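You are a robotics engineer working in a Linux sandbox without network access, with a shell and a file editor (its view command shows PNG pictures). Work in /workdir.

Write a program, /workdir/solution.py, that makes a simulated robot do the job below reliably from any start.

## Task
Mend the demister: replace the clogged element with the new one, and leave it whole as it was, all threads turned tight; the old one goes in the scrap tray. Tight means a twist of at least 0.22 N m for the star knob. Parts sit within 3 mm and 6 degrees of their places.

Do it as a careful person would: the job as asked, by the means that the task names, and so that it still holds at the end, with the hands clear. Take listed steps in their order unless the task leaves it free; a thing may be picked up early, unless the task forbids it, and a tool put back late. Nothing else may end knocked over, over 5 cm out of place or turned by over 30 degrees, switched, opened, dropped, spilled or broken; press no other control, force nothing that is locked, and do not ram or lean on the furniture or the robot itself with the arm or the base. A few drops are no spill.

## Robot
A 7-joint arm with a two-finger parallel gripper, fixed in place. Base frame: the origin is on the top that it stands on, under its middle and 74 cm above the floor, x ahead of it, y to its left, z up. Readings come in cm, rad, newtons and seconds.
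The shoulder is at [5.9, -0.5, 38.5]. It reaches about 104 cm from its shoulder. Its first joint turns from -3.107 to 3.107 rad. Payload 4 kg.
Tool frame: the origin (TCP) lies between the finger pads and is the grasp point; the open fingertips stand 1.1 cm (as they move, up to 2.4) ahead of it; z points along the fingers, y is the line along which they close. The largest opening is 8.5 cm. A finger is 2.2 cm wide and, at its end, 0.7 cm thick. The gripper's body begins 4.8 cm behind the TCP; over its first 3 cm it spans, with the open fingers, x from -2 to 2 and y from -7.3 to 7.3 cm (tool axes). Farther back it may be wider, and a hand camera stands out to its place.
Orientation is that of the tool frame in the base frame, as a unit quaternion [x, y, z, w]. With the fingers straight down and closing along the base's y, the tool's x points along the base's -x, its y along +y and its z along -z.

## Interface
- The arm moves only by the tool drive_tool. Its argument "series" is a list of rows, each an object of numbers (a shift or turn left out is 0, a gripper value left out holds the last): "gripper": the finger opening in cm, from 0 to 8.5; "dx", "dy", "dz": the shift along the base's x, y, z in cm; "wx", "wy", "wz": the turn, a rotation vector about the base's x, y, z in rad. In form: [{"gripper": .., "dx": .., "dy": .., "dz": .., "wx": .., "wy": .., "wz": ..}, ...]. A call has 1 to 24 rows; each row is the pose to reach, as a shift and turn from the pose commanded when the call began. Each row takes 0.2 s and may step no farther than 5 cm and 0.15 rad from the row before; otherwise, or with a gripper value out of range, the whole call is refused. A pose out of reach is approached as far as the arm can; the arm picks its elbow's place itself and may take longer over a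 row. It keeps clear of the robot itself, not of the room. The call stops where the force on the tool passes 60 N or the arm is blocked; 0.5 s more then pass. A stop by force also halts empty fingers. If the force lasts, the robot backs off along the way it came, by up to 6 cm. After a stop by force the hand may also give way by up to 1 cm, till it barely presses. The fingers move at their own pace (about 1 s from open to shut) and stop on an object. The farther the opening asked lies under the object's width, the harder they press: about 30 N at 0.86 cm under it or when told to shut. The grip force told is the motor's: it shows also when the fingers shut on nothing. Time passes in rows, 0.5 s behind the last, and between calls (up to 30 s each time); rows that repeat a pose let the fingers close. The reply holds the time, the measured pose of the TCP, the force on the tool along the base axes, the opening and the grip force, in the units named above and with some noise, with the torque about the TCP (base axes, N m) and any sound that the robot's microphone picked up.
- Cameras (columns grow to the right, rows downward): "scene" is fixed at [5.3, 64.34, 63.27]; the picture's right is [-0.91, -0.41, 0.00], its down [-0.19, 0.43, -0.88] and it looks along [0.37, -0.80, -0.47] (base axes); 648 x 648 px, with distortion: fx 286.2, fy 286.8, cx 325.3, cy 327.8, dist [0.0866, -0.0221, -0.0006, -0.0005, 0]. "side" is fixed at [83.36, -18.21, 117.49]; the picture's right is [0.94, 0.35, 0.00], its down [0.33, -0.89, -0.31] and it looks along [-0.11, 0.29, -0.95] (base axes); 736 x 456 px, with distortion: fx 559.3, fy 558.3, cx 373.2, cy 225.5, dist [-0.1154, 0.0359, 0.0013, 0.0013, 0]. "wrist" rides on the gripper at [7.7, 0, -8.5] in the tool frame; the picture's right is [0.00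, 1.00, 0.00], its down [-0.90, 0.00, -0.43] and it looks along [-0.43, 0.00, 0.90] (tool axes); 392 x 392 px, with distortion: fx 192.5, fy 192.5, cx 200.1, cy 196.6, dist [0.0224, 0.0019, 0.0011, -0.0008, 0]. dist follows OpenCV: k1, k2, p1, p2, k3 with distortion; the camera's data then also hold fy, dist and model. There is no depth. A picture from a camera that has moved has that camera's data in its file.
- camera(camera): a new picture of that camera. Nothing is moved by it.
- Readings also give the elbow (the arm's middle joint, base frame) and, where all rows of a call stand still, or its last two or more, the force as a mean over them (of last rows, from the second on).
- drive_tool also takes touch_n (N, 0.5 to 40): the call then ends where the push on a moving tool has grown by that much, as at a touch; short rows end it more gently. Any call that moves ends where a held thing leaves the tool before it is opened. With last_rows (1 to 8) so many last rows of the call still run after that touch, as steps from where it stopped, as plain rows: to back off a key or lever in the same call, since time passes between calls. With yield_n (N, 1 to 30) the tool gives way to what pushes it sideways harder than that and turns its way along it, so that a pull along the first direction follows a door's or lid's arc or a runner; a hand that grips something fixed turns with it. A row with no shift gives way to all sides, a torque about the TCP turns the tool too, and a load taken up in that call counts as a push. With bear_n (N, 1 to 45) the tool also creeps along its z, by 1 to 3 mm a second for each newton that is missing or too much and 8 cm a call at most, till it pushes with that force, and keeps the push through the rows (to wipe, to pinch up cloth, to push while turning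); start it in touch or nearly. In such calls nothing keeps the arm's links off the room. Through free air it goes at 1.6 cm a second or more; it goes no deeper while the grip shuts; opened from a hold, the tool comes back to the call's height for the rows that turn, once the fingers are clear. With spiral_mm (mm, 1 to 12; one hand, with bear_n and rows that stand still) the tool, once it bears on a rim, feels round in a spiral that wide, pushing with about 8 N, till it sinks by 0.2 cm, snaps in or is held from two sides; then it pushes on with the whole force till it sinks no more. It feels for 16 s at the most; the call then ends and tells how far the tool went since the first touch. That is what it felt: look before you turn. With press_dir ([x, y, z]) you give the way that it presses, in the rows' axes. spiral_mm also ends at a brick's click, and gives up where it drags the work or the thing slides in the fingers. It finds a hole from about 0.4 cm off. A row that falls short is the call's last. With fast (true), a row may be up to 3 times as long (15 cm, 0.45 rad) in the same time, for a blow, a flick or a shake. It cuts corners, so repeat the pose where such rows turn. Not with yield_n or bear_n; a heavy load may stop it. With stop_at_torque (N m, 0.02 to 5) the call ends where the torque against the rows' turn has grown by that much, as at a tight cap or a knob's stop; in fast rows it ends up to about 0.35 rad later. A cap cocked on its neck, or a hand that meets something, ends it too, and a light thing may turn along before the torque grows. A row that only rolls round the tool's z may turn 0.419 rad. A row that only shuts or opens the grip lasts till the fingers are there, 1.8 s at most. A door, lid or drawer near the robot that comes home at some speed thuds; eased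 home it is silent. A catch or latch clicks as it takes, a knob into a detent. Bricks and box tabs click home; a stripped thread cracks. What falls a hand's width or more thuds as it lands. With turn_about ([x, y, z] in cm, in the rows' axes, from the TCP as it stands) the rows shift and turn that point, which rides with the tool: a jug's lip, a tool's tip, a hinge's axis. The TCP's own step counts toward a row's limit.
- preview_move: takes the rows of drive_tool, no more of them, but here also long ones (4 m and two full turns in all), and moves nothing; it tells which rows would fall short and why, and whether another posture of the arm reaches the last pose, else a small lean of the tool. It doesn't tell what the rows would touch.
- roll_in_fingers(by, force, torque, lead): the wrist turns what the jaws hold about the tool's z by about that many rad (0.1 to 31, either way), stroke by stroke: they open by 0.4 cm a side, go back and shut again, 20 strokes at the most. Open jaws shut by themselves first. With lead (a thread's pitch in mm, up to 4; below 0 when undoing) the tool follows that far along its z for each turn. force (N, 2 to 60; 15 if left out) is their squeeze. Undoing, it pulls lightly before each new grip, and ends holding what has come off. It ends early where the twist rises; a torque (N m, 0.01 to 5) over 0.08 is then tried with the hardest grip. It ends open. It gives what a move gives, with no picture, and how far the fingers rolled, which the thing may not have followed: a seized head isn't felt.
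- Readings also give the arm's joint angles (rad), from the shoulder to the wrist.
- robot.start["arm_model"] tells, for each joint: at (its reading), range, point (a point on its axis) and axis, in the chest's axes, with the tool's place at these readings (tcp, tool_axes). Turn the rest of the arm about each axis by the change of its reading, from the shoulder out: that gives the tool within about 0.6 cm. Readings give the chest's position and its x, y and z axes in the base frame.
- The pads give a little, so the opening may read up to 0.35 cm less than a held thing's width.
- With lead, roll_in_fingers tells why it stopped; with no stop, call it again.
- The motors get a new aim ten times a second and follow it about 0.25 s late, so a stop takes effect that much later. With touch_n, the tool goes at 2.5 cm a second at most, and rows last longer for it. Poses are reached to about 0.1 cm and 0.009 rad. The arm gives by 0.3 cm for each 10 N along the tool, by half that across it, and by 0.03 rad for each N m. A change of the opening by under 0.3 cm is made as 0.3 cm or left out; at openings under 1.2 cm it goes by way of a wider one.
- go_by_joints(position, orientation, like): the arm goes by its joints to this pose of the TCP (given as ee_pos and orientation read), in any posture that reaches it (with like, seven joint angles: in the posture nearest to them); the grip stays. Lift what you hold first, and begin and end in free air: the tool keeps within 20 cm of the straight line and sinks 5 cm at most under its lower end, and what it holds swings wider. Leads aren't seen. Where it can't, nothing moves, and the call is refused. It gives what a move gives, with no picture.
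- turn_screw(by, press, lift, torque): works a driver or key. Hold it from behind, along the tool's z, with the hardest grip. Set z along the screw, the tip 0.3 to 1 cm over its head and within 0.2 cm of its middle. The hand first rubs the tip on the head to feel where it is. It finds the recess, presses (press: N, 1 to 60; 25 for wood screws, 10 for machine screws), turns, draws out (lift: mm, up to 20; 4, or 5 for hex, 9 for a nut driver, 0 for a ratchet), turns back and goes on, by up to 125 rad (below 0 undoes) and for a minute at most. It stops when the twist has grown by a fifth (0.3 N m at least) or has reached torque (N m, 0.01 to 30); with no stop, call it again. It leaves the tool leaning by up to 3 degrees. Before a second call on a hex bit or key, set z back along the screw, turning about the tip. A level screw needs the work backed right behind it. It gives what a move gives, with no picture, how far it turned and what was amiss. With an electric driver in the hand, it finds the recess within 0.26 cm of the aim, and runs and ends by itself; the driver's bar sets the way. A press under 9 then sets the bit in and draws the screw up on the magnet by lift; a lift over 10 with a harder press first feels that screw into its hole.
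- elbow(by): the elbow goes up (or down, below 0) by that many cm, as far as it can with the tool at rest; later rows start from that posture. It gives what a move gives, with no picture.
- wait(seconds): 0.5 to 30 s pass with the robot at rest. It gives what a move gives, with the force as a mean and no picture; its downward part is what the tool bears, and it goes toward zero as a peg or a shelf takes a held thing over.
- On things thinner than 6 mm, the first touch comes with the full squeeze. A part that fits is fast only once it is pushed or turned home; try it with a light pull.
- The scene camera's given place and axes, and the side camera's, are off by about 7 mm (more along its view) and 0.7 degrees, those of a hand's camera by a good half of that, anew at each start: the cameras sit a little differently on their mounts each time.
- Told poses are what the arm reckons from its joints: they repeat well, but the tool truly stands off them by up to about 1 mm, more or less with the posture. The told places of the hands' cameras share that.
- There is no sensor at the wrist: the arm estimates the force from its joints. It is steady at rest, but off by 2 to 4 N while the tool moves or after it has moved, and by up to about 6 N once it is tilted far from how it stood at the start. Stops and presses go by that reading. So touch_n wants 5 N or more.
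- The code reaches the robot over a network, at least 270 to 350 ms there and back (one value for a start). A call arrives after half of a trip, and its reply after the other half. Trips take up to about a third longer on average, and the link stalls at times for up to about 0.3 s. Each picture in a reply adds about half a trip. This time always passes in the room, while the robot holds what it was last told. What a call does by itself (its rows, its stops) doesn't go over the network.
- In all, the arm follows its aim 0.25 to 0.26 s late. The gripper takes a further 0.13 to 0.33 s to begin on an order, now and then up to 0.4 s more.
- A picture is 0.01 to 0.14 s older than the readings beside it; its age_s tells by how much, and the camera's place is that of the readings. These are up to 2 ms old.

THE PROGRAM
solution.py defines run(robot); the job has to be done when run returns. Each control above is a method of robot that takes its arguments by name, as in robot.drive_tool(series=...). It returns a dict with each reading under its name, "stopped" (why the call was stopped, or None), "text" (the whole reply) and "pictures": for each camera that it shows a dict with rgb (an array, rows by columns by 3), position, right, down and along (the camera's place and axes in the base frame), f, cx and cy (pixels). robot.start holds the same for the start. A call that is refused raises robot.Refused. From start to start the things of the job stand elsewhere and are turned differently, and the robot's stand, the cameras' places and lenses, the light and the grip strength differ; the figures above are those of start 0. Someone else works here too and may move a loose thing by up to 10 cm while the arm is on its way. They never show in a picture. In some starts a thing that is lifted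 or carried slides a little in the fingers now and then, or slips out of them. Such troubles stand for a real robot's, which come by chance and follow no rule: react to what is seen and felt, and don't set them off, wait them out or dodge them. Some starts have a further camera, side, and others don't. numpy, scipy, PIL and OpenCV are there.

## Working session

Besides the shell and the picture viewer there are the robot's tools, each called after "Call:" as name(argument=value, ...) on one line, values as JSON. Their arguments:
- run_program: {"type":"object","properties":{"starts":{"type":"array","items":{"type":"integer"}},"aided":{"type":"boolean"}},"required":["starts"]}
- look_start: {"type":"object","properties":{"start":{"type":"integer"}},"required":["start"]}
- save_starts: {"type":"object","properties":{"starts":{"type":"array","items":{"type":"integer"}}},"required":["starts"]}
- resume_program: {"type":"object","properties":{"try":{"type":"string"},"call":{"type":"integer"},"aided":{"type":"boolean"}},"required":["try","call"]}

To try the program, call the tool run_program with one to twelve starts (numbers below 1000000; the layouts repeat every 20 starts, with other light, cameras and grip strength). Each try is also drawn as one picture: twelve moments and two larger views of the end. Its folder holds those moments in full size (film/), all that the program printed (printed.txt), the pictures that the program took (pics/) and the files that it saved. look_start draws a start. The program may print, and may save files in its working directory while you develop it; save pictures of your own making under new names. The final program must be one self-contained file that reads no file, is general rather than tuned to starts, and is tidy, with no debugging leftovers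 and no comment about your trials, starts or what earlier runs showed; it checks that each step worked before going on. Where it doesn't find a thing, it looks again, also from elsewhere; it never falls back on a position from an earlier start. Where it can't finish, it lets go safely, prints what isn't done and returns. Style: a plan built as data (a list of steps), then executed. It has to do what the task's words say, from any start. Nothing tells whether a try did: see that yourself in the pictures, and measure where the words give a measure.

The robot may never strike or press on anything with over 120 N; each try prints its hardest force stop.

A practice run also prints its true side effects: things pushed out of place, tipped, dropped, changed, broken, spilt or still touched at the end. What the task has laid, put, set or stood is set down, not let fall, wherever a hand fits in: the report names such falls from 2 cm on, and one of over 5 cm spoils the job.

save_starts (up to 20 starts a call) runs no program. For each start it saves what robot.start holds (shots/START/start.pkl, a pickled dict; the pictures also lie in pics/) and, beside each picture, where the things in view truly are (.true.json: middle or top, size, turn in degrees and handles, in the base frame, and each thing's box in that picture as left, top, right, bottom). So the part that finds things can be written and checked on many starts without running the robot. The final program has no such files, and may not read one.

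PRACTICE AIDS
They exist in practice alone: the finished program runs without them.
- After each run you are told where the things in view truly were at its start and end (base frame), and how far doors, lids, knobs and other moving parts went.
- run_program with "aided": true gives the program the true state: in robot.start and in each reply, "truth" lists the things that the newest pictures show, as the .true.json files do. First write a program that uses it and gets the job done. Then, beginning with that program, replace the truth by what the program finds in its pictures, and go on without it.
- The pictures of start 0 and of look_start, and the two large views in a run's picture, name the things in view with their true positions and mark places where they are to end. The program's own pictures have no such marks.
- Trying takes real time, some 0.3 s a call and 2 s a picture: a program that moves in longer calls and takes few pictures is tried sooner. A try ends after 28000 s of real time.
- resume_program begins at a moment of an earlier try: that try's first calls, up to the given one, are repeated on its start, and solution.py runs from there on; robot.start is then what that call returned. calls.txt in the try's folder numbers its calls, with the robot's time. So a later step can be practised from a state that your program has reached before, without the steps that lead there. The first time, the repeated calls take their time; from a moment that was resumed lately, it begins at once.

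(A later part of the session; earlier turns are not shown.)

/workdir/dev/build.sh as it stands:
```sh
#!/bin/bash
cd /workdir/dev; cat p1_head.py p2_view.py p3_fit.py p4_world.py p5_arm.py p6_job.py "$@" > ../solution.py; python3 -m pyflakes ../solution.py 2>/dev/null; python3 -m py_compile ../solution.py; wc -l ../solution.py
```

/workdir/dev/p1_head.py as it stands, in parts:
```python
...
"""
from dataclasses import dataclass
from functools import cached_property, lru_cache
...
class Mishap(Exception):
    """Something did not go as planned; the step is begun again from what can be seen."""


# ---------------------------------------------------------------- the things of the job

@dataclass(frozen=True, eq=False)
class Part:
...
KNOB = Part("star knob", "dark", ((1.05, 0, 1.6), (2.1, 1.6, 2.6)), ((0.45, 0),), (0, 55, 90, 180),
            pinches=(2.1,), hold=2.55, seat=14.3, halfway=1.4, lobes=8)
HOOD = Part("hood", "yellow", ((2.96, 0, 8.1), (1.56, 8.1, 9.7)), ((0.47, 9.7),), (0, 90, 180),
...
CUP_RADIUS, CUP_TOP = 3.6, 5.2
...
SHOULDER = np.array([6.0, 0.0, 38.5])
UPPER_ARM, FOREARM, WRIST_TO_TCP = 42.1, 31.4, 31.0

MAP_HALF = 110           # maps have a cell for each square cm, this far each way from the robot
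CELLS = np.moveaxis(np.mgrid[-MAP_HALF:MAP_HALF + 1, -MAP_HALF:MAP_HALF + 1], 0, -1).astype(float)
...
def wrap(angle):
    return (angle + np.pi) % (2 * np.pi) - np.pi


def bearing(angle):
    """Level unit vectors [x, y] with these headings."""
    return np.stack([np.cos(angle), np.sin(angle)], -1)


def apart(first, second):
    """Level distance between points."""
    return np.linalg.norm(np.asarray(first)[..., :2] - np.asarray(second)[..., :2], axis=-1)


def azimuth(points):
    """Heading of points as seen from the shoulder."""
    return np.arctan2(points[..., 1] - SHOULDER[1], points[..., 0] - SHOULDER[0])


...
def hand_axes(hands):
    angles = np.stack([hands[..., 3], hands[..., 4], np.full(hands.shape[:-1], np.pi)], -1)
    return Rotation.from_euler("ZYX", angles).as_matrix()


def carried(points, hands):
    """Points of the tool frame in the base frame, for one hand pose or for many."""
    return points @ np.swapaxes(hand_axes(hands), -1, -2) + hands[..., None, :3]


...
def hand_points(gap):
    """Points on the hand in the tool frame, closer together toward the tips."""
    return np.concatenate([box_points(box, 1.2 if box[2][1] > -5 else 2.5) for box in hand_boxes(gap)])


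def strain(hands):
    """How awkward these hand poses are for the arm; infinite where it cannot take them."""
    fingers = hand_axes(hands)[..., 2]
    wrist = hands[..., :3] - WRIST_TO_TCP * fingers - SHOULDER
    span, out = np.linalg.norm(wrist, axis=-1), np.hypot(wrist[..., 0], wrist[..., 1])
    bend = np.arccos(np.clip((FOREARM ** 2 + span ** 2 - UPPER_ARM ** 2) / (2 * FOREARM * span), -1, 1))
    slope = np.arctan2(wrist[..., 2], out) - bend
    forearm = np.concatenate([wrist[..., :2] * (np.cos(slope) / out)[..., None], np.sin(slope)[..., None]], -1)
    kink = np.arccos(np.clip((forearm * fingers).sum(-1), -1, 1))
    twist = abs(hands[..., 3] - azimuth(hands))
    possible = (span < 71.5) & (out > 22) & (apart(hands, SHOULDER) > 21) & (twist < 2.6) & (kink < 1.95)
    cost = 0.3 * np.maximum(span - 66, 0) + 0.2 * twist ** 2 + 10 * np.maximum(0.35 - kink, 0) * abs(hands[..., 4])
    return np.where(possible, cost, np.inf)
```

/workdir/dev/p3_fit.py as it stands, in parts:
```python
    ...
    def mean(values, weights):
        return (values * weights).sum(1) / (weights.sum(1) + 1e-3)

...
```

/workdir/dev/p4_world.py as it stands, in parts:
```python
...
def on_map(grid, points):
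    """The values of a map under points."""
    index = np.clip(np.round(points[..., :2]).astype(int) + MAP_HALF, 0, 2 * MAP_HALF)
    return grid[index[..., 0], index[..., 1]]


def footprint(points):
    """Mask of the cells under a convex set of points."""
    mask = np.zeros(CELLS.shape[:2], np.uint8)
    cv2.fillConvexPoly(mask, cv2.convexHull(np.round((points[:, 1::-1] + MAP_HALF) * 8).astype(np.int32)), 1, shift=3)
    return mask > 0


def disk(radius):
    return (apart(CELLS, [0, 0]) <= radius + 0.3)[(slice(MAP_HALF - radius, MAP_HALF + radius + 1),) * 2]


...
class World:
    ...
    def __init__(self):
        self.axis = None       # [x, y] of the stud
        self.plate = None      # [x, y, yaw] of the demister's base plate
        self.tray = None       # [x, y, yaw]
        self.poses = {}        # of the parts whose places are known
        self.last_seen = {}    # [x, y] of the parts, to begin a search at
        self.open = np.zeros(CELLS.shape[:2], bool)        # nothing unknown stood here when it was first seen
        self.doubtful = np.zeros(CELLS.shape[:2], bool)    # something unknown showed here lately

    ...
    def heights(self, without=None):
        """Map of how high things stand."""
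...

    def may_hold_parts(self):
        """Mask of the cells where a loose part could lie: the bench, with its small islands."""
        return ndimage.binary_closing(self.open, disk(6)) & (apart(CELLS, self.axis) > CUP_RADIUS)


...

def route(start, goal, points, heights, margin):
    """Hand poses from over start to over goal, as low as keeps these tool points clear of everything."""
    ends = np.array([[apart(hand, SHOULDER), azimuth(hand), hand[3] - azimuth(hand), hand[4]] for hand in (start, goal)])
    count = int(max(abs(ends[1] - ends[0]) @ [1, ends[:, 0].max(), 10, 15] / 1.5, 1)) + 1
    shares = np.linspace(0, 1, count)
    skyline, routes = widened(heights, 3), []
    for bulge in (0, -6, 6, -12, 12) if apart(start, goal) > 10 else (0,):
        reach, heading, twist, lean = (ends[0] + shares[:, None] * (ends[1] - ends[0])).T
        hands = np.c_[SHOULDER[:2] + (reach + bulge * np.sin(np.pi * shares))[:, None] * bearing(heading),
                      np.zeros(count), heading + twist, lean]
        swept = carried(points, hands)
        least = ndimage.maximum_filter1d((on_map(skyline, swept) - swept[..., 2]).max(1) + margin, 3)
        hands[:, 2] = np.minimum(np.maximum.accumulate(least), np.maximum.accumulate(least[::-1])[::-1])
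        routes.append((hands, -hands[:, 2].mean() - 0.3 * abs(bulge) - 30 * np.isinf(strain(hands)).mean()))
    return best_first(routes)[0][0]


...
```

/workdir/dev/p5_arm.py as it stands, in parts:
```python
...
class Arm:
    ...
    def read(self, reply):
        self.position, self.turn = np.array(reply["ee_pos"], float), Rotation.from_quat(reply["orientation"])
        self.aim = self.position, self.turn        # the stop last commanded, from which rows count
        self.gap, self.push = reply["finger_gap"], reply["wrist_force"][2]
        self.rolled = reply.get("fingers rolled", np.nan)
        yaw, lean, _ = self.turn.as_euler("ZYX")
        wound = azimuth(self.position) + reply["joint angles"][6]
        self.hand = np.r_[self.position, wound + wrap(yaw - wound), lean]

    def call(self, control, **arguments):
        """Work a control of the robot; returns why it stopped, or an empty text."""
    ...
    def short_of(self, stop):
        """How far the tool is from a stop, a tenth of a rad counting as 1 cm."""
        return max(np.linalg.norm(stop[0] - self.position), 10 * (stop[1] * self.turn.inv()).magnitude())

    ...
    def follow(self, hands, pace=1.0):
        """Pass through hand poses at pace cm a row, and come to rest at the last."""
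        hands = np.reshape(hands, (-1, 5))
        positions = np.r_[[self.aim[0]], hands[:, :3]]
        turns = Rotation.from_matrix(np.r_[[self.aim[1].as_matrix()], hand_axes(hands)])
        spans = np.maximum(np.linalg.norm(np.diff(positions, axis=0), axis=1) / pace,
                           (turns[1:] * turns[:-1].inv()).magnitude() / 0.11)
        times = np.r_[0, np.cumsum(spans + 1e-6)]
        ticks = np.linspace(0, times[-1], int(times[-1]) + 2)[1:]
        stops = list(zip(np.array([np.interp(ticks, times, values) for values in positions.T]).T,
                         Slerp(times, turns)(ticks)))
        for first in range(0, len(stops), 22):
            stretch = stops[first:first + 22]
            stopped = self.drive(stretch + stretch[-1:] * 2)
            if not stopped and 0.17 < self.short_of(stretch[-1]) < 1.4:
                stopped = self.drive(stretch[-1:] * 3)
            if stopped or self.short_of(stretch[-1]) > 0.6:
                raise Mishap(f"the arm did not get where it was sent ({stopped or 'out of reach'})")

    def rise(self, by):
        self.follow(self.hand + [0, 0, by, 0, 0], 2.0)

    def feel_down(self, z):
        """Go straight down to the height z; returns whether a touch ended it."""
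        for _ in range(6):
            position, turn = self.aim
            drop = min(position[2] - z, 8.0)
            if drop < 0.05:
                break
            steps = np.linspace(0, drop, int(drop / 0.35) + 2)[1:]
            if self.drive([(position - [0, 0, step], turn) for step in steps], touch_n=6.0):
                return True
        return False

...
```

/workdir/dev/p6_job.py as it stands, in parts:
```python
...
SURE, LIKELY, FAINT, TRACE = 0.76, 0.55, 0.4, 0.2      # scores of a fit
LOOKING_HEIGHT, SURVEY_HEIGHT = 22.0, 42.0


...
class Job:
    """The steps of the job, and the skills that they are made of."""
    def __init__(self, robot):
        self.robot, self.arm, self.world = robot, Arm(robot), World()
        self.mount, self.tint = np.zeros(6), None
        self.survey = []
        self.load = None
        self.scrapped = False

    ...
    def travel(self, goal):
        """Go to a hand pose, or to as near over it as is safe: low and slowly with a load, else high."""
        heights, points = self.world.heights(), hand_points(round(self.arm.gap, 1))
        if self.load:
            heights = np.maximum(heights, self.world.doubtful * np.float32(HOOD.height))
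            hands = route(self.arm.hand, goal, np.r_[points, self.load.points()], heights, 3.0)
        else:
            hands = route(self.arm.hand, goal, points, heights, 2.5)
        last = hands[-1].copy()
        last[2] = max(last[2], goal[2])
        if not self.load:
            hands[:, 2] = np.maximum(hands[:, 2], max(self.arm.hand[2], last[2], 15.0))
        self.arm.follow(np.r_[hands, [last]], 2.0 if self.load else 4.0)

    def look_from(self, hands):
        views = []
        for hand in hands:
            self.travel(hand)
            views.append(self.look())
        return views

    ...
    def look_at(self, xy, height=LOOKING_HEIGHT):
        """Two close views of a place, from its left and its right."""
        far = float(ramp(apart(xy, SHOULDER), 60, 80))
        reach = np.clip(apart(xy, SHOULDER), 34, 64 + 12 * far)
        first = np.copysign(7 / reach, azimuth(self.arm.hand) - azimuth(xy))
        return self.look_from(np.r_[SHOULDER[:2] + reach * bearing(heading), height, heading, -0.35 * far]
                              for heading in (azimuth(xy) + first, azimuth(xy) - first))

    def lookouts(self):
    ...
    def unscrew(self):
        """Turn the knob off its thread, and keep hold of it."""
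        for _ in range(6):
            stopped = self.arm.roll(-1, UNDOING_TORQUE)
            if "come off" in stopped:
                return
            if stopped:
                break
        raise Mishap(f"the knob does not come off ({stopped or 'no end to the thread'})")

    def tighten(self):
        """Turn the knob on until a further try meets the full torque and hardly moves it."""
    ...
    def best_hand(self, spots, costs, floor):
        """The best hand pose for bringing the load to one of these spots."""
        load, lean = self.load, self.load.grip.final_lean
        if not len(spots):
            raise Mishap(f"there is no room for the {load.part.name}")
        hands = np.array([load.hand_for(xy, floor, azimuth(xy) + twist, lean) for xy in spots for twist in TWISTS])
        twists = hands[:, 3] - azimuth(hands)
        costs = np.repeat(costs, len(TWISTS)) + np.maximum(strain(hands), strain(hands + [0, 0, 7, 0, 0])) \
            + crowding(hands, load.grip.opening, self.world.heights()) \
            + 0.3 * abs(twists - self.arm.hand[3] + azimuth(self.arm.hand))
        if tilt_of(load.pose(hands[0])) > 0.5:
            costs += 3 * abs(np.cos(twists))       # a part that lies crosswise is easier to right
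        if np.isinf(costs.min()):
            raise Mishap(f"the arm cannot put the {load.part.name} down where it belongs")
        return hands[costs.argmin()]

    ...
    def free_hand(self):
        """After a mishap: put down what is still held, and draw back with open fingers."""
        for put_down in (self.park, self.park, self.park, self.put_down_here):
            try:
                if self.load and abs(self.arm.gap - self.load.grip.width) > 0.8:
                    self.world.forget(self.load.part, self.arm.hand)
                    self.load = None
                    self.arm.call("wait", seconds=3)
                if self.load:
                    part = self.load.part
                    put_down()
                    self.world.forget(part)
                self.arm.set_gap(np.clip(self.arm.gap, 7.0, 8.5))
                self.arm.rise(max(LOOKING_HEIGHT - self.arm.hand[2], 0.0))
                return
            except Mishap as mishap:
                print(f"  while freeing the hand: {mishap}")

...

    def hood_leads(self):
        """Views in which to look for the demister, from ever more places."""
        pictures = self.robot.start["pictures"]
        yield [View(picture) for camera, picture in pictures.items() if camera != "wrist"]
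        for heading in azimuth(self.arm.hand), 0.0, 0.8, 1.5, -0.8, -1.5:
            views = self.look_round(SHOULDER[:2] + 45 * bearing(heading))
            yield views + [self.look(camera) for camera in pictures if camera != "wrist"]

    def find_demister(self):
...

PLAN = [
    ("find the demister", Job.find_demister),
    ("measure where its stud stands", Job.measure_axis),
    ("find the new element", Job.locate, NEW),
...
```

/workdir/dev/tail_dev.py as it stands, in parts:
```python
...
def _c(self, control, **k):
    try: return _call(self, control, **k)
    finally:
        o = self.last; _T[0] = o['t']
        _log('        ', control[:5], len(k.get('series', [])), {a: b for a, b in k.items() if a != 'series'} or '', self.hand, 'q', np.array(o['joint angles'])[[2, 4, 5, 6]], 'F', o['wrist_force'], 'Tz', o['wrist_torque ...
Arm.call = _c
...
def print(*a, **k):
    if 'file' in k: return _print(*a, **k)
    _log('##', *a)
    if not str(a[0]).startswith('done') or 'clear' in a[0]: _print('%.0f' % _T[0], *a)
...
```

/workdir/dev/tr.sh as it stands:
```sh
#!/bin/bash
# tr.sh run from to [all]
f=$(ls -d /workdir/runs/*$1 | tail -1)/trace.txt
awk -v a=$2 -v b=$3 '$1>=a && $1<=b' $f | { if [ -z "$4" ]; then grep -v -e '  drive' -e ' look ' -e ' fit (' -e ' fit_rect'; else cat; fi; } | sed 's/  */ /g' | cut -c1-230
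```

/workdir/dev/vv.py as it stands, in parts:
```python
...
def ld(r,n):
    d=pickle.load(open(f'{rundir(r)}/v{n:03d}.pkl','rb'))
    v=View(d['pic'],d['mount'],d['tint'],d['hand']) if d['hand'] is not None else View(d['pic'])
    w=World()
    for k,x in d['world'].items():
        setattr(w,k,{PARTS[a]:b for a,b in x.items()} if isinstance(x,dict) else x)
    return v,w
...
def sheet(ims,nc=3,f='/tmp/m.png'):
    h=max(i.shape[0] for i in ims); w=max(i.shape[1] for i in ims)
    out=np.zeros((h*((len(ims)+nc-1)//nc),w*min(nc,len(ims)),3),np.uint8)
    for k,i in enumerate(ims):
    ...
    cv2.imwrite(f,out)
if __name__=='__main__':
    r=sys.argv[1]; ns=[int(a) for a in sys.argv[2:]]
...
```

```bash
cd /workdir/dev; ./tr.sh 013_start40 344 530 | grep -v fit_on | cut -c1-170 | head -50; ./tr.sh 013_start40 915 940 all | cut -c1-170
```

```text
 344.8 ## lift off the baffle disc: INJECTED drop of baffle disc at [55. 15. 18.]
 348.6 wait 0 {'seconds': 3} [54.48 15.09 19.79 0.31 -0. ] q [-0.14 0.12 0.87 -0.09] F [-0.6, 1.8, 0.4] Tz 0.07 gap 4.17 G 0.3 
 357.8 fits baffle disc ( ) [54.48 15.09] -> (([64.8 21.74 1.74] t133 0.47) ([64.55 21.84 1.25] t0 0.44) ([37.85 17.32 1.34] t133 0.43)) [1.1s]
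 363.8 fits baffle disc ( ) [64.8 21.74] -> (([64.3 15.59 1.24] t0 0.45) ([65.6 22.58 1.67] t133 0.43) ([72.12 32.54 1.32] t133 0.42)) [1.2s]
 369.8 fits baffle disc ( ) [64.3 15.59] -> (([72.08 32.46 1.32] t133 0.49) ([73.44 31.89 1.41] t133 0.43) ([64.5 15.86 1.33] t180 0.43)) [1.1s]
 391.8 fits baffle disc ( ) -> (([65.07 16.04 1.74] t133 0.54) ([64.29 15.68 1.28] t180 0.51) ([64.45 22.58 1.82] t133 0.50)) [2.1s]
 403.8 fits baffle disc ( ) -> (([72.29 31.92 1.32] t133 0.52) ([72.28 31.93 1.32] t133 0.52) ([72.83 32.37 0.71] t180 0.38)) [1.2s]
 410.3 fits baffle disc ( ) [72.29 31.92] -> (([64.95 22.36 1.08] t158 0.59) ([64.75 22.32 1.33] t180 0.48) ([65.82 22.67 1.85] t133 0.46)) [1.2s]
 416.1 fits baffle disc ( ) -> (([65.41 17.83 1.87] t133 0.56) ([65.51 17.9 1.91] t133 0.55) ([65.22 16.38 1.39] t0 0.54)) [1.1s]
 422.5 fits baffle disc ( ) -> (([64.2 22.37 2.04] t133 0.57) ([65.13 21.7 1.45] t0 0.53) ([54.75 17.22 1.78] t133 0.51)) [1.3s]
 430.2 fits baffle disc ( ) [17.3 51.24] -> (([55.76 16.34 2.12] t133 0.39) ([55.78 16.29 2.11] t133 0.39) ([18.99 51.84 1.53] t133 0.34)) [1.2s]
 437.3 fits baffle disc ( ) -> (([54.88 21.77 0.97] t163 0.55) ([ 9.18 -2.42 1.81] t133 0.46) ([55.2 15.31 1.85] t133 0.45)) [1.1s]
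 444.3 fits baffle disc ( ) [54.88 21.77] -> (([65.09 16.28 1.41] t0 0.52) ([64.19 15.54 1.46] t180 0.47) ([55.56 17.08 1.99] t133 0.45)) [1.1s]
 451.8 fits baffle disc ( ) [ 9.18 -2.42] -> (([33.11 12.79 1.43] t129 0.60) ([53.9 15.38 1.96] t133 0.48) ([8.65 0.15 1.69] t133 0.44)) [1.1s]
 459.6 fits baffle disc ( ) [33.11 12.79] -> (([55.2 16.06 1.21] t180 0.46) ([55.28 16.05 2.08] t133 0.44) ([55.29 15.34 1.99] t133 0.42)) [1.1s]
 467.3 fits baffle disc ( ) [ 2.86 50.65] -> (([55.37 22.73 1.54] t169 0.79) ([55.16 21.76 1.94] t133 0.60) ([54.91 22.08 1.99] t133 0.58)) [1.1s]
 476.1 fits baffle disc ( ) -> (([7.61 4.4 1.44] t133 0.57) ([ 2.52 49.97 1.45] t133 0.56) ([ 2.48 50.01 1.42] t133 0.55)) [1.0s]
 484.1 fits baffle disc ( ) [7.61 4.4 ] -> (([-10.05 22.32 1.39] t133 0.40) ([18.03 52.44 1.41] t133 0.36) ([ 1.73 51.26 1.47] t133 0.35)) [1.0s]
 492.7 fits baffle disc ( ) [-10.05 22.32] -> (([54.35 18.54 1.41] t180 0.53) ([54.73 17.41 1.64] t0 0.46) ([-1.93 54.52 1.42] t133 0.41)) [1.0s]
 503.8 fits baffle disc ( ) [54.35 18.54] -> (([65.11 15.99 1.64] t23 0.54) ([64.65 22.32 1.76] t133 0.47) ([64.72 21.66 1.27] t0 0.45)) [0.9s]
 510.8 fits baffle disc ( ) -> (([65.06 14.95 1.38] t142 0.48) ([65.17 14.36 1.9 ] t133 0.41) ([65.23 19.98 1.8 ] t133 0.40)) [0.9s]
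 516.9 fits baffle disc ( ) -> (([72.26 31.98 1.36] t133 0.60) ([72.27 31.97 1.36] t133 0.60) ([67.17 44.39 1.39] t133 0.46)) [0.9s]
 523.7 fits baffle disc ( ) [67.17 44.39] -> (([55.18 21.73 1.72] t28 0.69) ([55.82 22.43 1.43] t180 0.55) ([55.87 22.36 2.07] t133 0.49)) [1.0s]
 523.7 !! locate baffle disc -> the baffle disc is nowhere to be seen
 523.7 ## lift off the baffle disc: the baffle disc is nowhere to be seen
 916.4 drive 6 [33.03 44.22 31.97 1.02 -0. ] q [-0.99 0.64 1.36 -0.48] F [-0.3, 1.7, -0.4] Tz -0.12 gap 8.51 G 0.0 
 916.4 look 159
 916.4 fit_on_stud baffle disc ( ) [59.96 18.93] -> ([60.12 19.04 11.55] t2 -0.28) [0.1s]
 916.4 fits baffle disc ( ) -> (([-10.56 17.34 1.48] t133 1.03) ([-10.57 19.37 1.47] t133 0.66) ([-9.91 20.64 0.77] t180 0.66)) [1.0s]
 921.6 drive 15 [-11.95 28.89 31.54 2.12 0. ] q [-1.34 0.56 1.14 -0.62] F [0.4, 0.7, 0.5] Tz -0.04 gap 8.51 G 0.0 
 921.6 look 160
 924.8 drive 6 [-21.99 19.26 31.61 2.54 -0. ] q [-1.68 0.84 1.4 -0.96] F [-0.3, 2.5, 0.9] Tz -0.13 gap 8.51 G 0.0 
 924.8 look 161
 924.8 fit_on_stud baffle disc ( ) [59.96 18.93] -> ([59.96 18.93 11.4 ] t0 -0.75) [0.1s]
 924.8 fits baffle disc ( ) [-10.56 17.34] -> (([-1.45 57.17 1.36] t133 0.42) ([-1.47 57.12 1.44] t133 0.42) ([19.72 2.33 1.38] t133 0.33)) [1.1s]
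 929.7 drive 13 [-8.27 55.88 31.57 1.82 -0. ] q [-1.39 1.04 1.65 -0.59] F [-2.0, 1.1, -1.0] Tz -0.03 gap 8.51 G 0.0 
 929.7 look 162
 932.6 drive 6 [-4.2 56.49 31.65 1.91 0.04] q [-1.31 1.06 1.7 -0.45] F [-2.0, 0.3, -1.6] Tz 0.06 gap 8.51 G 0.0 stopped in row 6: the arm was blocked (hand on something o
 932.6 !! locate baffle disc -> the arm did not get where it was sent (stopped in row 6: the arm was blocked (hand on something outside); the commanded pose is now the me
 932.6 ## lift off the baffle disc: the arm did not get where it was sent (stopped in row 6: the arm was blocked (hand on something outside); the commanded pose is now th
 933.6 drive 1 [-4.3 56.51 31.68 1.86 0.02] q [-1.33 1.03 1.66 -0.48] F [-2.7, 0.6, -1.2] Tz 0.02 gap 8.51 G 0.1 
 935.2 drive 4 [-5.17 56.31 31.7 1.85 0.01] q [-1.36 0.99 1.63 -0.48] F [-11.9, -0.3, -2.4] Tz 1.07 gap 8.51 G 0.0 
 936.6 drive 3 [-4.57 56.36 31.74 1.88 0.01] q [-1.34 1. 1.65 -0.46] F [-15.2, -0.8, -1.6] Tz 1.36 gap 8.51 G 0.0 
 937.6 drive 1 [-4.57 56.37 31.74 1.88 0.01] q [-1.34 1. 1.65 -0.46] F [-15.0, -1.0, -1.7] Tz 1.37 gap 8.51 G 0.0 
 939.0 drive 23 [-3.8 56.39 31.84 1.96 0.05] q [-1.29 1.03 1.69 -0.38] F [-4.0, 2.0, -1.6] Tz -0.06 gap 8.51 G 0.1 stopped in row 3: the force on the tool passed its limi
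 939.0 !! locate baffle disc -> the arm did not get where it was sent (stopped in row 3: the force on the tool passed its limit at 61 N (the readings are from after the s
 939.0 ## lift off the baffle disc: the arm did not get where it was sent (stopped in row 3: the force on the tool passed its limit at 61 N (the readings are from after t
 939.9 drive 1 [-3.83 56.47 31.89 1.92 0.03] q [-1.31 1. 1.66 -0.41] F [-1.7, 0.9, -0.7] Tz 0.01 gap 8.51 G 0.0 
```

View /workdir/runs/013_start40/film.png

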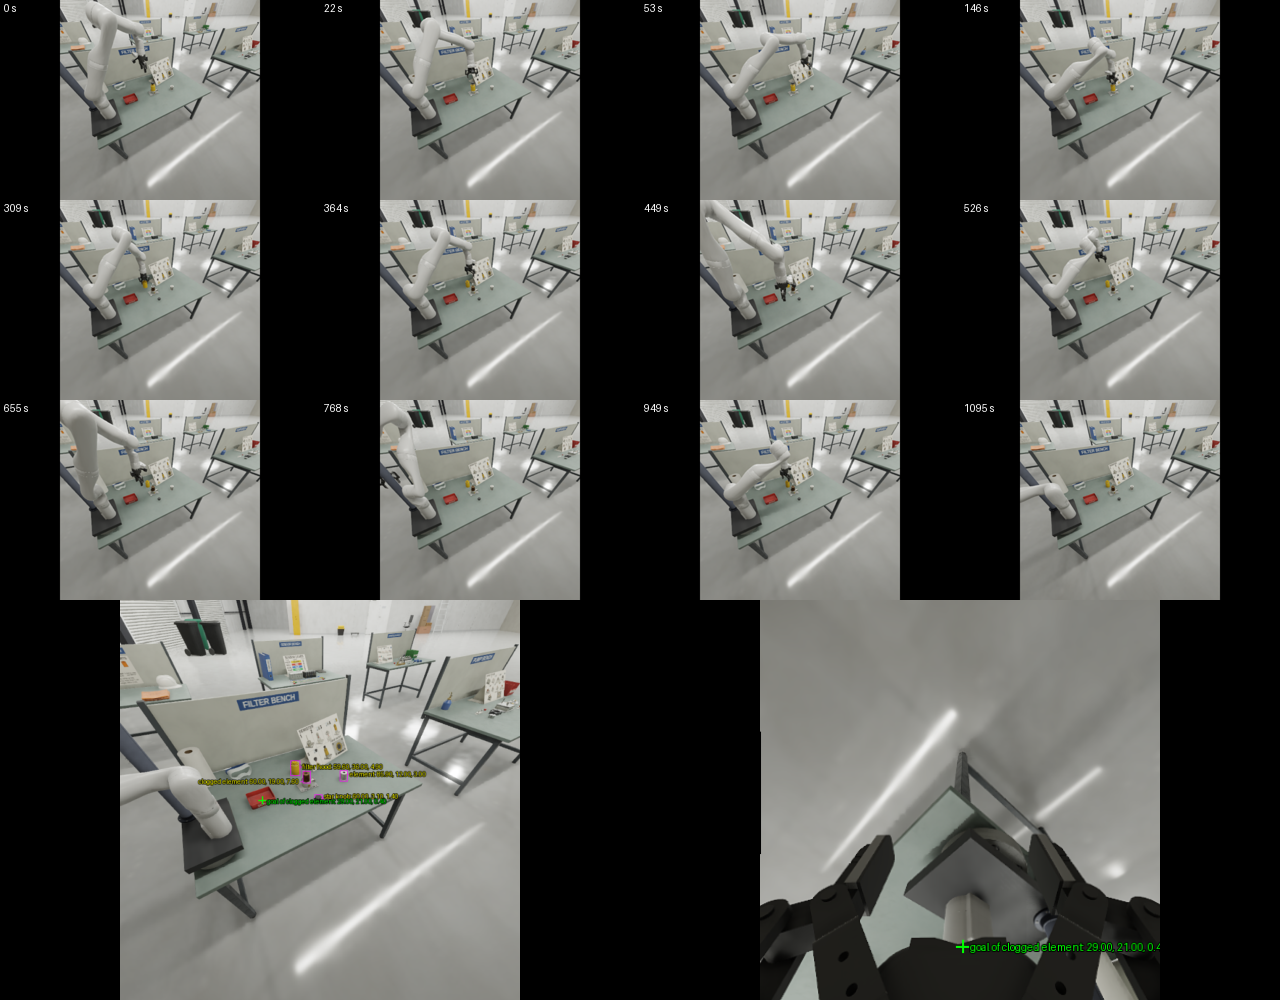

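```bash
cd /workdir/dev; cat > m1.py <<'E'
exec(open('vv.py').read().split("if __name__")[0])
ims=[]
for r,n in [('013_start40',14),('013_start40',160),('013_start43',14),('013_start44',14),('013_start51',14),('012_start22',14),('012_start25',14),('012_start31',14),('012_start39',14),('013_start58',14),('013_start45',14),('012_start26',14)]:
    v,w=ld(r,n)
    h=w.heights()
    im=np.zeros(h.shape+(3,),np.uint8); im[w.open]=(90,140,90); im[h>=27]=(40,40,40); im[(h>0)&(h<27)]=(0,200,255)
    im[apart(CELLS,SHOULDER)<3]=(0,0,255); im[abs(apart(CELLS,SHOULDER)-71)<0.5]=(255,0,0)
    im=cv2.resize(im.transpose(1,0,2)[::-1][20:-20,70:],None,fx=2.2,fy=2.2,interpolation=cv2.INTER_NEAREST).copy()
    cv2.putText(im,r[-7:]+' '+str(n),(5,20),0,0.6,(255,255,255),1); ims.append(im)
sheet(ims,4)
E
python3 m1.py
```

```text
(no output)
```

View /tmp/m.png

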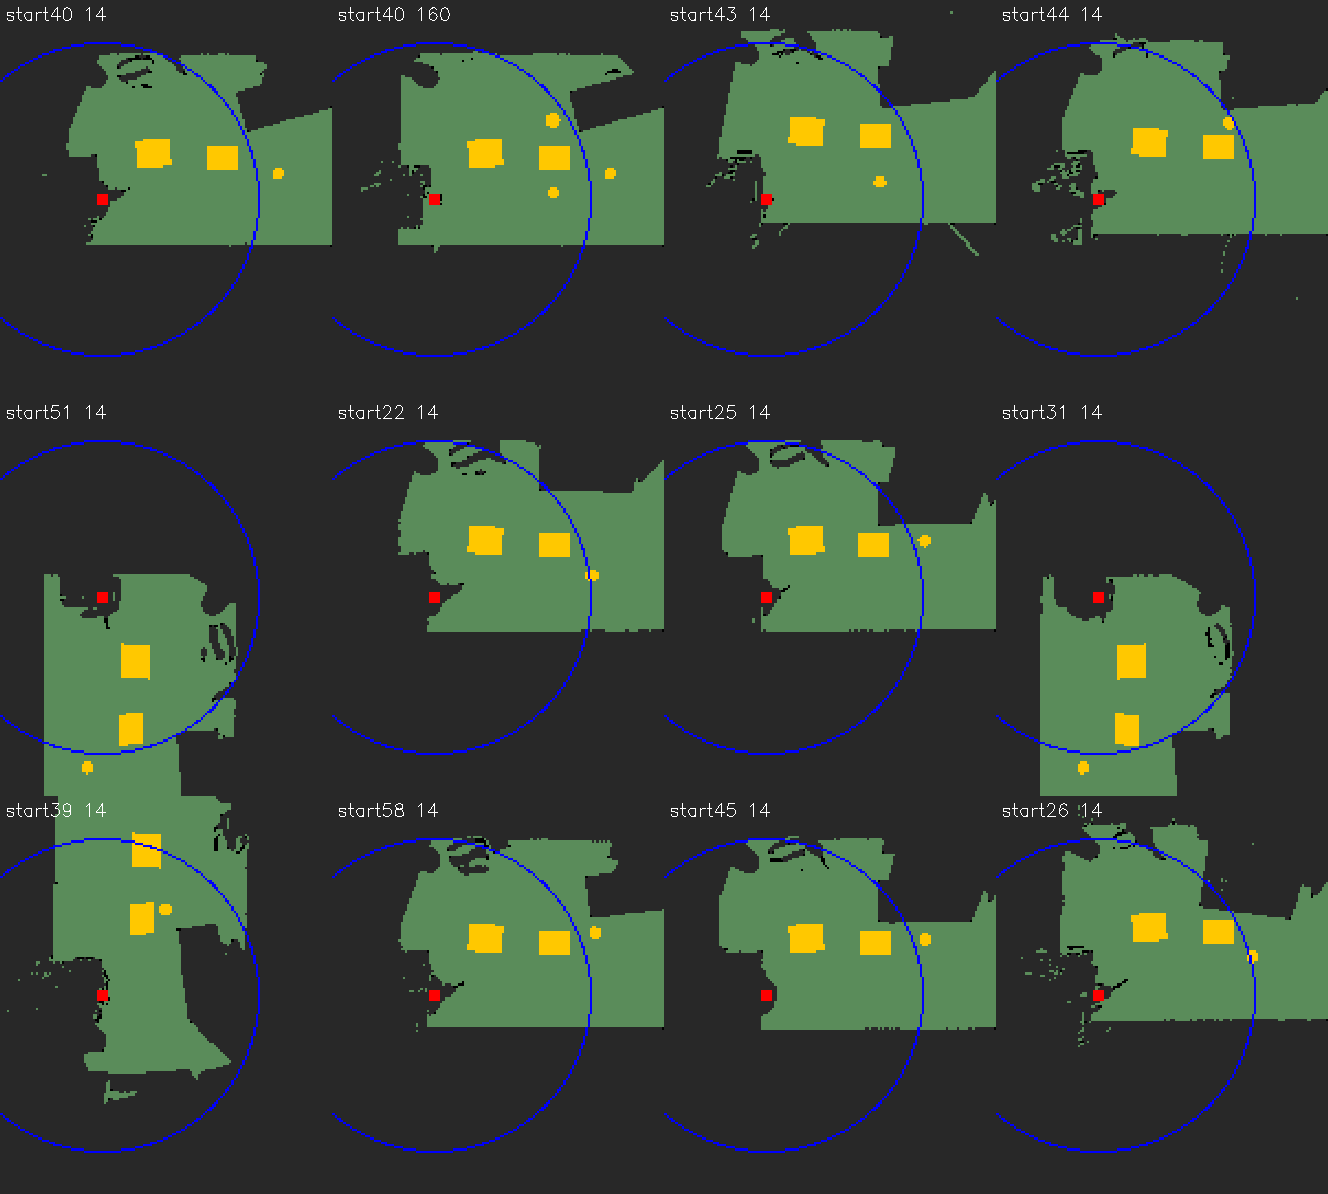

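```bash
cd /workdir/dev; grep -n -e ' 27[0-9]\.' ../runs/013_start59/calls.txt; ./tr.sh 013_start44 0 5000 all | grep -A12 'INJECTED drop of clog' | tail -14 | cut -c1-190
cat > tail_x3.py <<'E'

np.set_printoptions(precision=2, suppress=True, linewidth=200)
def run(robot):
    print(robot.start['text'])
    for h in ({'dz':2},{'dy':2},{'dy':-1},{'wz':-0.1},{'wz':0.1},{'dx':-1}):
        print(h, robot.preview_move(series=[h])['text'])
    print(robot.elbow(by=30)['text'])
E
./build.sh tail_x3.py
```

```text
36:36 272.2 s roll_in_fingers
37:37 277.2 s drive_tool
38:38 278.3 s drive_tool
1415 ../solution.py
```

Call:
resume_program(try="013_start59", call=37)

```text
start 59: the program ran to its end; ended at 283 s after 7 calls; force stops 0; side effects: fl knob is still touched; picture: runs/017_start59/film.png
truly, at the start (base frame, cm): element middle [34.5, 39.0, 3.0], turned -164.0 degrees; filter hood middle [24.0, 35.0, 9.5], turned -90.0 degrees; star knob middle [24.0, 35.0, 15.7], turned -90.0 degrees; scrap tray top [26.0, 66.0, 0.4], turned -90.0 degrees; scrap tray middle [26.0, 66.0, 2.0], turned -90.0 degrees
truly, at the end (base frame, cm): element middle [34.5, 39.0, 3.0], turned -164.0 degrees; filter hood middle [24.0, 35.0, 9.5], turned -90.0 degrees; star knob middle [12.4, 26.7, 4.0], turned -137.0 degrees; scrap tray top [26.0, 66.0, 0.4], turned -90.0 degrees; leaflet middle [51.5, 11.5, 13.3], turned -81.0 degrees; scrap tray middle [26.0, 66.0, 2.0], turned -90.0 degrees
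t: 277.2
ee_pos: [12.48, 26.64, 5.48]
orientation: [-0.103, 0.995, 0.001, 0.002]
wrist_force: [-0.4, -1.5, -0.2]
wrist_torque: [0.04, 0.02, -0.18]
finger_gap: 4.1
grasp_force: 28.7
joint angles: [0.812, 0.986, -0.726, 2.414, 1.752, 0.6, 0.293]
elbow: [30.52, 24.81, 62.11]
out of reach, approached as far as the arm can: row 20 (row 20: the arm would meet the robot's body; short by 0.7 cm and 0.14 rad)
joints allow a turn about the tool's z of: [0.0, -2.094]
chest position: [0.01, -0.01, 38.47]
chest axes: [[1.0, 0.0, 0.0], [0.0, 1.0, 0.0], [0.0, 0.0, 1.0]]
{'dz': 2} every row is in reach
{'dy': 2} every row is in reach
{'dy': -1} would fall short: row 1 (row 1: the arm would meet the robot's body; short by 1.0 cm and 0.0 rad; no clear posture reaches the last pose from here; it does with the tool turned by [-0.227, 0.14, 0.0] rad about the base axes)
{'wz': -0.1} would fall short: row 1 (row 1: the arm would meet the robot's body; short by 0.0 cm and 0.105 rad; no clear posture reaches the last pose from here; it does with the tool turned by [-0.262, -0.035, 0.0] rad about the base axes)
{'wz': 0.1} every row is in reach
{'dx': -1} would fall short: row 1 (row 1: the arm would meet the robot's body; short by 1.0 cm and 0.0 rad; no clear posture reaches the last pose from here; it does with the tool turned by [-0.262, -0.052, 0.0] rad about the base axes)
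t: 282.4
ee_pos: [12.47, 26.72, 5.54]
orientation: [-0.103, 0.995, 0.001, 0.002]
wrist_force: [0.0, 0.3, 0.1]
wrist_torque: [-0.44, 0.05, -0.13]
finger_gap: 4.1
grasp_force: 29.0
joint angles: [1.258, 0.806, -0.099, 2.428, 2.464, 0.117, -0.449]
elbow: [15.81, 28.7, 67.71]
out of reach, approached as far as the arm can: row 1
chest position: [0.01, -0.01, 38.47]
chest axes: [[1.0, 0.0, 0.0], [0.0, 1.0, 0.0], [0.0, 0.0, 1.0]]
```

```bash
cd /workdir/dev; ./tr.sh 013_start44 0 5000 | grep -e '##' -e 'fits clog' | tail -22 | cut -c1-170;  ./tr.sh 013_start44 0 5000 all | grep -B4 'fits clog' | grep look | head
```

```text
 353.4 ## done: lift off the baffle disc
 381.4 ## put the clogged element in the scrap tray: it slipped out of the fingers
 395.2 fits clogged element ( ) [48.96 27.2 ] -> (([45.44 26.66 2.21] t90 0.83) ([45.44 26.66 2.21] t90 0.83) ([45.43 26.65 2.21] t90 0.83)) [0.7s]
 445.1 fits clogged element ( ) [28.96 27.07] -> (([28.93 27.1 2.58] t90 0.71) ([28.92 27.1 2.58] t90 0.71) ([28.94 27.09 2.57] t90 0.71)) [0.6s]
 467.9 fits clogged element ( ) -> (([29.06 27.1 2.77] t90 0.65) ([29.04 27.13 2.8 ] t90 0.64) ([29.03 26. 3.39] t0 0.29)) [0.8s]
 471.7 ## put the clogged element in the scrap tray: the arm did not get where it was sent (out of reach)
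 485.2 fits clogged element ( ) [28.96 27.07] -> (([28.93 27.1 2.65] t90 0.72) ([28.95 27.11 2.65] t90 0.72) ([28.98 27.12 2.67] t90 0.72)) [0.6s]
 504.9 fits clogged element ( ) -> (([29.06 27.08 2.78] t90 0.63) ([29.02 27.15 2.81] t90 0.63) ([29.08 25.95 3.35] t0 0.30)) [0.7s]
 508.0 ## put the clogged element in the scrap tray: the arm did not get where it was sent (out of reach)
 521.5 fits clogged element ( ) [28.96 27.07] -> (([29.01 27.13 2.66] t90 0.72) ([29.01 27.13 2.66] t90 0.72) ([29.02 27.13 2.68] t90 0.71)) [0.6s]
 544.6 fits clogged element ( ) -> (([29.1 27.01 2.77] t90 0.63) ([29.08 27.18 2.85] t90 0.62) ([29.19 25.98 3.35] t0 0.29)) [0.8s]
 548.0 ## put the clogged element in the scrap tray: the arm did not get where it was sent (out of reach)
 559.9 fits clogged element ( ) [28.96 27.07] -> (([28.91 27.1 2.55] t90 0.72) ([28.91 27.09 2.55] t90 0.72) ([28.95 27.1 2.59] t90 0.72)) [0.6s]
 580.4 fits clogged element ( ) -> (([29.06 27.02 2.74] t90 0.63) ([29.03 27.16 2.76] t90 0.62) ([29.19 26. 3.42] t0 0.29)) [0.7s]
 583.7 ## put the clogged element in the scrap tray: the arm did not get where it was sent (out of reach)
 597.3 fits clogged element ( ) [28.96 27.07] -> (([28.96 27.13 2.66] t90 0.72) ([28.96 27.13 2.65] t90 0.72) ([28.94 27.14 2.68] t90 0.72)) [0.6s]
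 616.8 fits clogged element ( ) -> (([29.04 27.04 2.78] t90 0.63) ([29.04 27.17 2.8 ] t90 0.63) ([29.09 25.93 3.47] t0 0.28)) [0.8s]
 619.8 ## put the clogged element in the scrap tray: the arm did not get where it was sent (out of reach)
 633.2 fits clogged element ( ) [28.96 27.07] -> (([28.94 27.1 2.57] t90 0.73) ([28.94 27.1 2.58] t90 0.73) ([28.94 27.1 2.56] t90 0.72)) [0.6s]
 656.2 fits clogged element ( ) -> (([29.06 27.09 2.79] t90 0.63) ([29.05 27.15 2.8 ] t90 0.62) ([29.1 25.98 3.42] t0 0.28)) [0.8s]
 659.7 ## put the clogged element in the scrap tray: the arm did not get where it was sent (out of reach)
 662.1 ## NOT DONE: put the clogged element in the scrap tray; fit the new element; refit the baffle disc; refit the hood; screw the star knob on tight; see that the clog
 392.8 look 28
 395.2 look 29
 442.6 look 37
 445.1 look 38
 463.4 look 41
 467.9 look 42
 482.8 look 43
 485.2 look 44
 500.4 look 47
 504.9 look 48
```

```bash
cd /workdir/dev; mkdir -p bak1; cp p*.py bak1/; python3 - <<'E'
import re
def sub(f,a,b,n=1):
    s=open(f).read(); assert s.count(a)>=1,(f,a); open(f,'w').write(s.replace(a,b,n))
sub('p1_head.py','''begun again from what can be seen."""
''','''begun again from what can be seen."""


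class OutOfReach(Mishap):
    """The arm could not follow, though nothing stopped it."""
''')
sub('p1_head.py','pinches=(2.1,), hold=2.55','pinches=(2.1, 0.3), hold=2.55')
sub('p1_head.py','''    possible = (span < 71.5) & (out > 22) & (apart(hands, SHOULDER) > 21) & (twist < 2.6) & (kink < 1.95)
    cost = 0.3 * np.maximum(span - 66, 0) + 0.2 * twist ** 2 + 10 * np.maximum(0.35 - kink, 0) * abs(hands[..., 4])
''','''    from_base = apart(carried(np.array([[0, 0, 0], [10.0, 0, -10]]), hands), [0, 0]).min(-1)      # fingers and camera
    possible = (span < 71.5) & (out > 25.5) & (from_base > 18) & (twist < 2.6) & (kink < 1.95)
    cost = 0.3 * np.maximum(span - 66, 0) + 0.5 * np.maximum(31 - out, 0) + np.maximum(29 - from_base, 0) \\
        + 0.2 * twist ** 2 + 10 * np.maximum(0.35 - kink, 0) * abs(hands[..., 4])
''')
sub('p4_world.py','''        self.open = np.zeros''','''        self.failed = []       # hand poses at which, or on the way to which, something went wrong
        self.open = np.zeros''')
sub('p4_world.py','''    def may_hold_parts(self):
        """Mask of the cells where a loose part could lie: the bench, with its small islands."""
        return ndimage.binary_closing(self.open, disk(6)) & (apart(CELLS, self.axis) > CUP_RADIUS)
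''','''    def outline(self):
        """Mask of the cells within the bench's outline, as far as it has been seen."""
        patches, _ = ndimage.label(ndimage.binary_opening(self.open, disk(2)))
        return footprint(CELLS[patches == on_map(patches, self.axis)])

    def may_hold_parts(self):
        """Mask of the cells where a loose part could lie: the bench, with its small islands."""
        return ndimage.binary_closing(self.open, disk(6)) & self.outline() \\
            & (apart(CELLS, self.axis) > CUP_RADIUS) & (apart(CELLS, [0, 0]) > 18)

    def viewpoints(self):
        """Places within reach over which the hand keeps off whatever borders the bench."""
        reach = apart(CELLS, SHOULDER)
        return CELLS[(ndimage.distance_transform_edt(self.outline()) > 12) & (reach > 34) & (reach < 76)]
''')
sub('p4_world.py','''def route(start''','''def awkwardness(world, hands):
    """The strain of working in these hand poses; more where the like has failed before."""
    costs = np.maximum(strain(hands), strain(hands + [0, 0, 7, 0, 0]))
    for failed in world.failed:
        costs += 10 * np.exp(-(((hands - failed) * [0.2, 0.2, 0, 1.5, 2.5]) ** 2).sum(-1))
    return costs


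def route(start''')
sub('p4_world.py','- 30 * np.isinf(strain(hands)).mean()))','- 3 * np.minimum(strain(hands), 20).mean()))')
sub('p4_world.py','np.maximum(strain(hands), strain(hands + [0, 0, 7, 0, 0]))\n        heights','awkwardness(world, hands)\n        heights')
sub('p5_arm.py','''        self.rolled = reply.get("fingers rolled", np.nan)
''','''        self.joints, self.rolled = reply["joint angles"], reply.get("fingers rolled", np.nan)
''')
sub('p5_arm.py','reply["joint angles"][6]','self.joints[6]')
sub('p5_arm.py','''            if stopped or self.short_of(stretch[-1]) > 0.6:
                raise Mishap(f"the arm did not get where it was sent ({stopped or 'out of reach'})")
''','''            if stopped:
                raise Mishap(f"the arm was {stopped}")
            if self.short_of(stretch[-1]) > 0.6:
                raise OutOfReach("the arm does not reach where it was sent")
''')
sub('p5_arm.py','''    def feel_down(''','''    def face_forward(self):
        """If the arm reaches backward over its shoulder, swing it round to reach forward, high over the bench."""
        heading = azimuth(self.position)
        if abs(wrap(self.joints[0] - heading)) > 1.4:
            self.rise(max(HIGH_UP - self.position[2], 0.0))
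            twist = np.clip(self.hand[3] - heading, -1.5, 1.5)
            turn = Rotation.from_matrix(hand_axes(np.r_[self.position, heading + twist, 0]))
            self.call("go_by_joints", position=self.position.tolist(), orientation=turn.as_quat().tolist(),
                      like=[float(heading), 0.4, 0.0, 1.5, 0.0, 1.3, float(twist)])

    def feel_down(''')
sub('p1_head.py','''UPPER_ARM, FOREARM, WRIST_TO_TCP = 42.1, 31.4, 31.0
''','''UPPER_ARM, FOREARM, WRIST_TO_TCP = 42.1, 31.4, 31.0
LOOKING_HEIGHT, HIGH_UP = 22.0, 42.0                   # heights of the TCP for close and for wide views
''')
sub('p6_job.py','LOOKING_HEIGHT, SURVEY_HEIGHT = 22.0, 42.0\n','')
sub('p6_job.py','SURVEY_HEIGHT','HIGH_UP')
sub('p6_job.py','''        self.load = None
        self.scrapped''','''        self.load, self.goal = None, self.arm.hand
        self.scrapped''')
sub('p6_job.py','''        heights, points = self.world.heights(), hand_points(round(self.arm.gap, 1))
''','''        self.goal = goal
        heights, points = self.world.heights(), hand_points(round(self.arm.gap, 1))
''')
sub('p6_job.py','''np.maximum(hands[:, 2], max(self.arm.hand[2], last[2], 15.0))''','''np.maximum(hands[:, 2], np.linspace(self.arm.hand[2], last[2], len(hands)).clip(15.0))''')
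sub('p6_job.py','''        views = []
        for hand in hands:
            self.travel(hand)
''','''        """Views from these hand poses, or from as near them as the arm gets."""
        views = []
        for hand in hands:
            with suppress(OutOfReach):
                self.travel(hand)
''')
sub('p1_head.py','from dataclasses','from contextlib import suppress\nfrom dataclasses')
sub('p6_job.py','''        return self.look_from(np.r_[SHOULDER[:2] + reach * bearing(heading), height, heading, -0.35 * far]
                              for heading in (azimuth(xy) + first, azimuth(xy) - first))
''','''        places, hands = self.world.viewpoints(), []
        for heading in azimuth(xy) + first, azimuth(xy) - first:
            place = places[apart(places, SHOULDER[:2] + reach * bearing(heading)).argmin()]
            places = places[apart(places, place) > 9]
            hands.append(np.r_[place, height, azimuth(place), -0.35 * far])
        return self.look_from(hands)
''')
sub('p6_job.py','''np.maximum(strain(hands), strain(hands + [0, 0, 7, 0, 0])) \\''','''awkwardness(self.world, hands) \\''')
sub('p6_job.py','''            try:
                if self.load and abs''','''            self.world.failed.append(self.goal)
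            try:
                self.arm.call("elbow", by=30)
                if self.load and abs''')
sub('p6_job.py','''self.arm.hand[2], 0.0))
                return''','''self.arm.hand[2], 0.0))
                self.arm.face_forward()
                return''')
sub('p6_job.py','''    def hood_leads(self):''','''    def take_posture(self):
        self.arm.face_forward()

    def hood_leads(self):''')
sub('p6_job.py','''PLAN = [
''','''PLAN = [
    ("take up a working posture", Job.take_posture),
''')
sub('tail_dev.py',"[[2, 4, 5, 6]]","")
sub('tail_dev.py',"if 'heard' in l","if 'out of reach' in l or 'heard' in l")
E
cat > tail_x3.py <<'E'

np.set_printoptions(precision=2, suppress=True, linewidth=200)
def run(robot):
    job = Job(robot); print(job.arm.hand, job.arm.joints)
    job.take_posture(); print(job.arm.hand, job.arm.joints)
    job.find_demister(); print(job.arm.hand, job.arm.joints, job.world.axis)
E
./build.sh tail_x3.py
```

```text
1467 ../solution.py
```

Call:
run_program(starts=[4,47,55], aided=true)

```text
start 4: the program ran to its end; ended at 26 s after 10 calls; force stops 0; side effects: none; picture: runs/018_start4/film.png
truly, at the start (base frame, cm): element middle [65.2, 34.5, 3.0], turned 176.0 degrees; filter hood middle [60.0, 24.0, 9.5], turned 0.0 degrees; star knob middle [60.0, 24.0, 15.7], turned 0.0 degrees; scrap tray top [29.0, 26.0, 0.4], turned 0.0 degrees
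truly, at the end (base frame, cm): element middle [65.2, 34.5, 3.0], turned 176.0 degrees; filter hood middle [60.0, 24.0, 9.5], turned 0.0 degrees; star knob middle [60.0, 24.0, 15.7], turned 0.0 degrees; scrap tray top [29.0, 26.0, 0.4], turned 0.0 degrees
[45.89  3.55 37.9   3.14  0.  ] [2.288, -0.719, 1.538, 1.688, 0.721, 1.503, 2.321]
[45.86  3.56 41.97  1.59  0.  ] [0.049, 0.223, -0.047, 1.559, 0.01, 1.36, 1.489]
[58.81 24.   42.05 -1.77  0.  ] [0.656, 0.709, 0.586, 0.846, -0.368, 1.665, -1.997] [60.07 24.05]

start 47: the program ran to its end; ended at 26 s after 10 calls; force stops 0; side effects: none; picture: runs/018_start47/film.png
truly, at the start (base frame, cm): element middle [49.9, 13.7, 3.0], turned -13.0 degrees; filter hood middle [50.0, 29.0, 9.5], turned 0.0 degrees; star knob middle [50.0, 29.0, 15.7], turned 0.0 degrees; scrap tray top [19.0, 31.0, 0.4], turned 0.0 degrees
truly, at the end (base frame, cm): element middle [49.9, 13.7, 3.0], turned -13.0 degrees; filter hood middle [50.0, 29.0, 9.5], turned 0.0 degrees; star knob middle [50.0, 29.0, 15.7], turned 0.0 degrees; scrap tray top [19.0, 31.0, 0.4], turned 0.0 degrees
[45.59 -4.5  42.72  3.14  0.  ] [2.091, -0.731, 1.421, 1.574, 0.726, 1.665, 2.505]
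[45.6  -4.54 42.7   1.39  0.  ] [-0.173, 0.22, -0.07, 1.541, 0.017, 1.384, 1.487]
[49.49 28.96 42.04 -1.61 -0.  ] [0.834, 0.536, 0.464, 1.127, -0.229, 1.527, -2.03] [50.05 28.98]

start 55: the program ran to its end; ended at 25 s after 10 calls; force stops 0; side effects: none; picture: runs/018_start55/film.png
truly, at the start (base frame, cm): element middle [52.8, 39.0, 3.0], turned 92.0 degrees; filter hood middle [55.0, 24.0, 9.5], turned 0.0 degrees; star knob middle [55.0, 24.0, 15.7], turned 0.0 degrees; scrap tray top [24.0, 26.0, 0.4], turned 0.0 degrees
truly, at the end (base frame, cm): element middle [52.8, 39.0, 3.0], turned 92.0 degrees; filter hood middle [55.0, 24.0, 9.5], turned 0.0 degrees; star knob middle [55.0, 24.0, 15.7], turned 0.0 degrees; scrap tray top [24.0, 26.0, 0.4], turned 0.0 degrees
[46.25  3.43 42.47  3.14  0.  ] [2.299, -0.716, 1.463, 1.564, 0.714, 1.646, 2.334]
[46.3   3.42 42.46  1.58 -0.  ] [0.065, 0.23, -0.019, 1.534, 0.002, 1.377, 1.503]
[54.94 23.72 42.03 -1.75  0.01] [0.757, 0.613, 0.649, 1.042, -0.361, 1.585, -1.957] [55.1  23.88]
```

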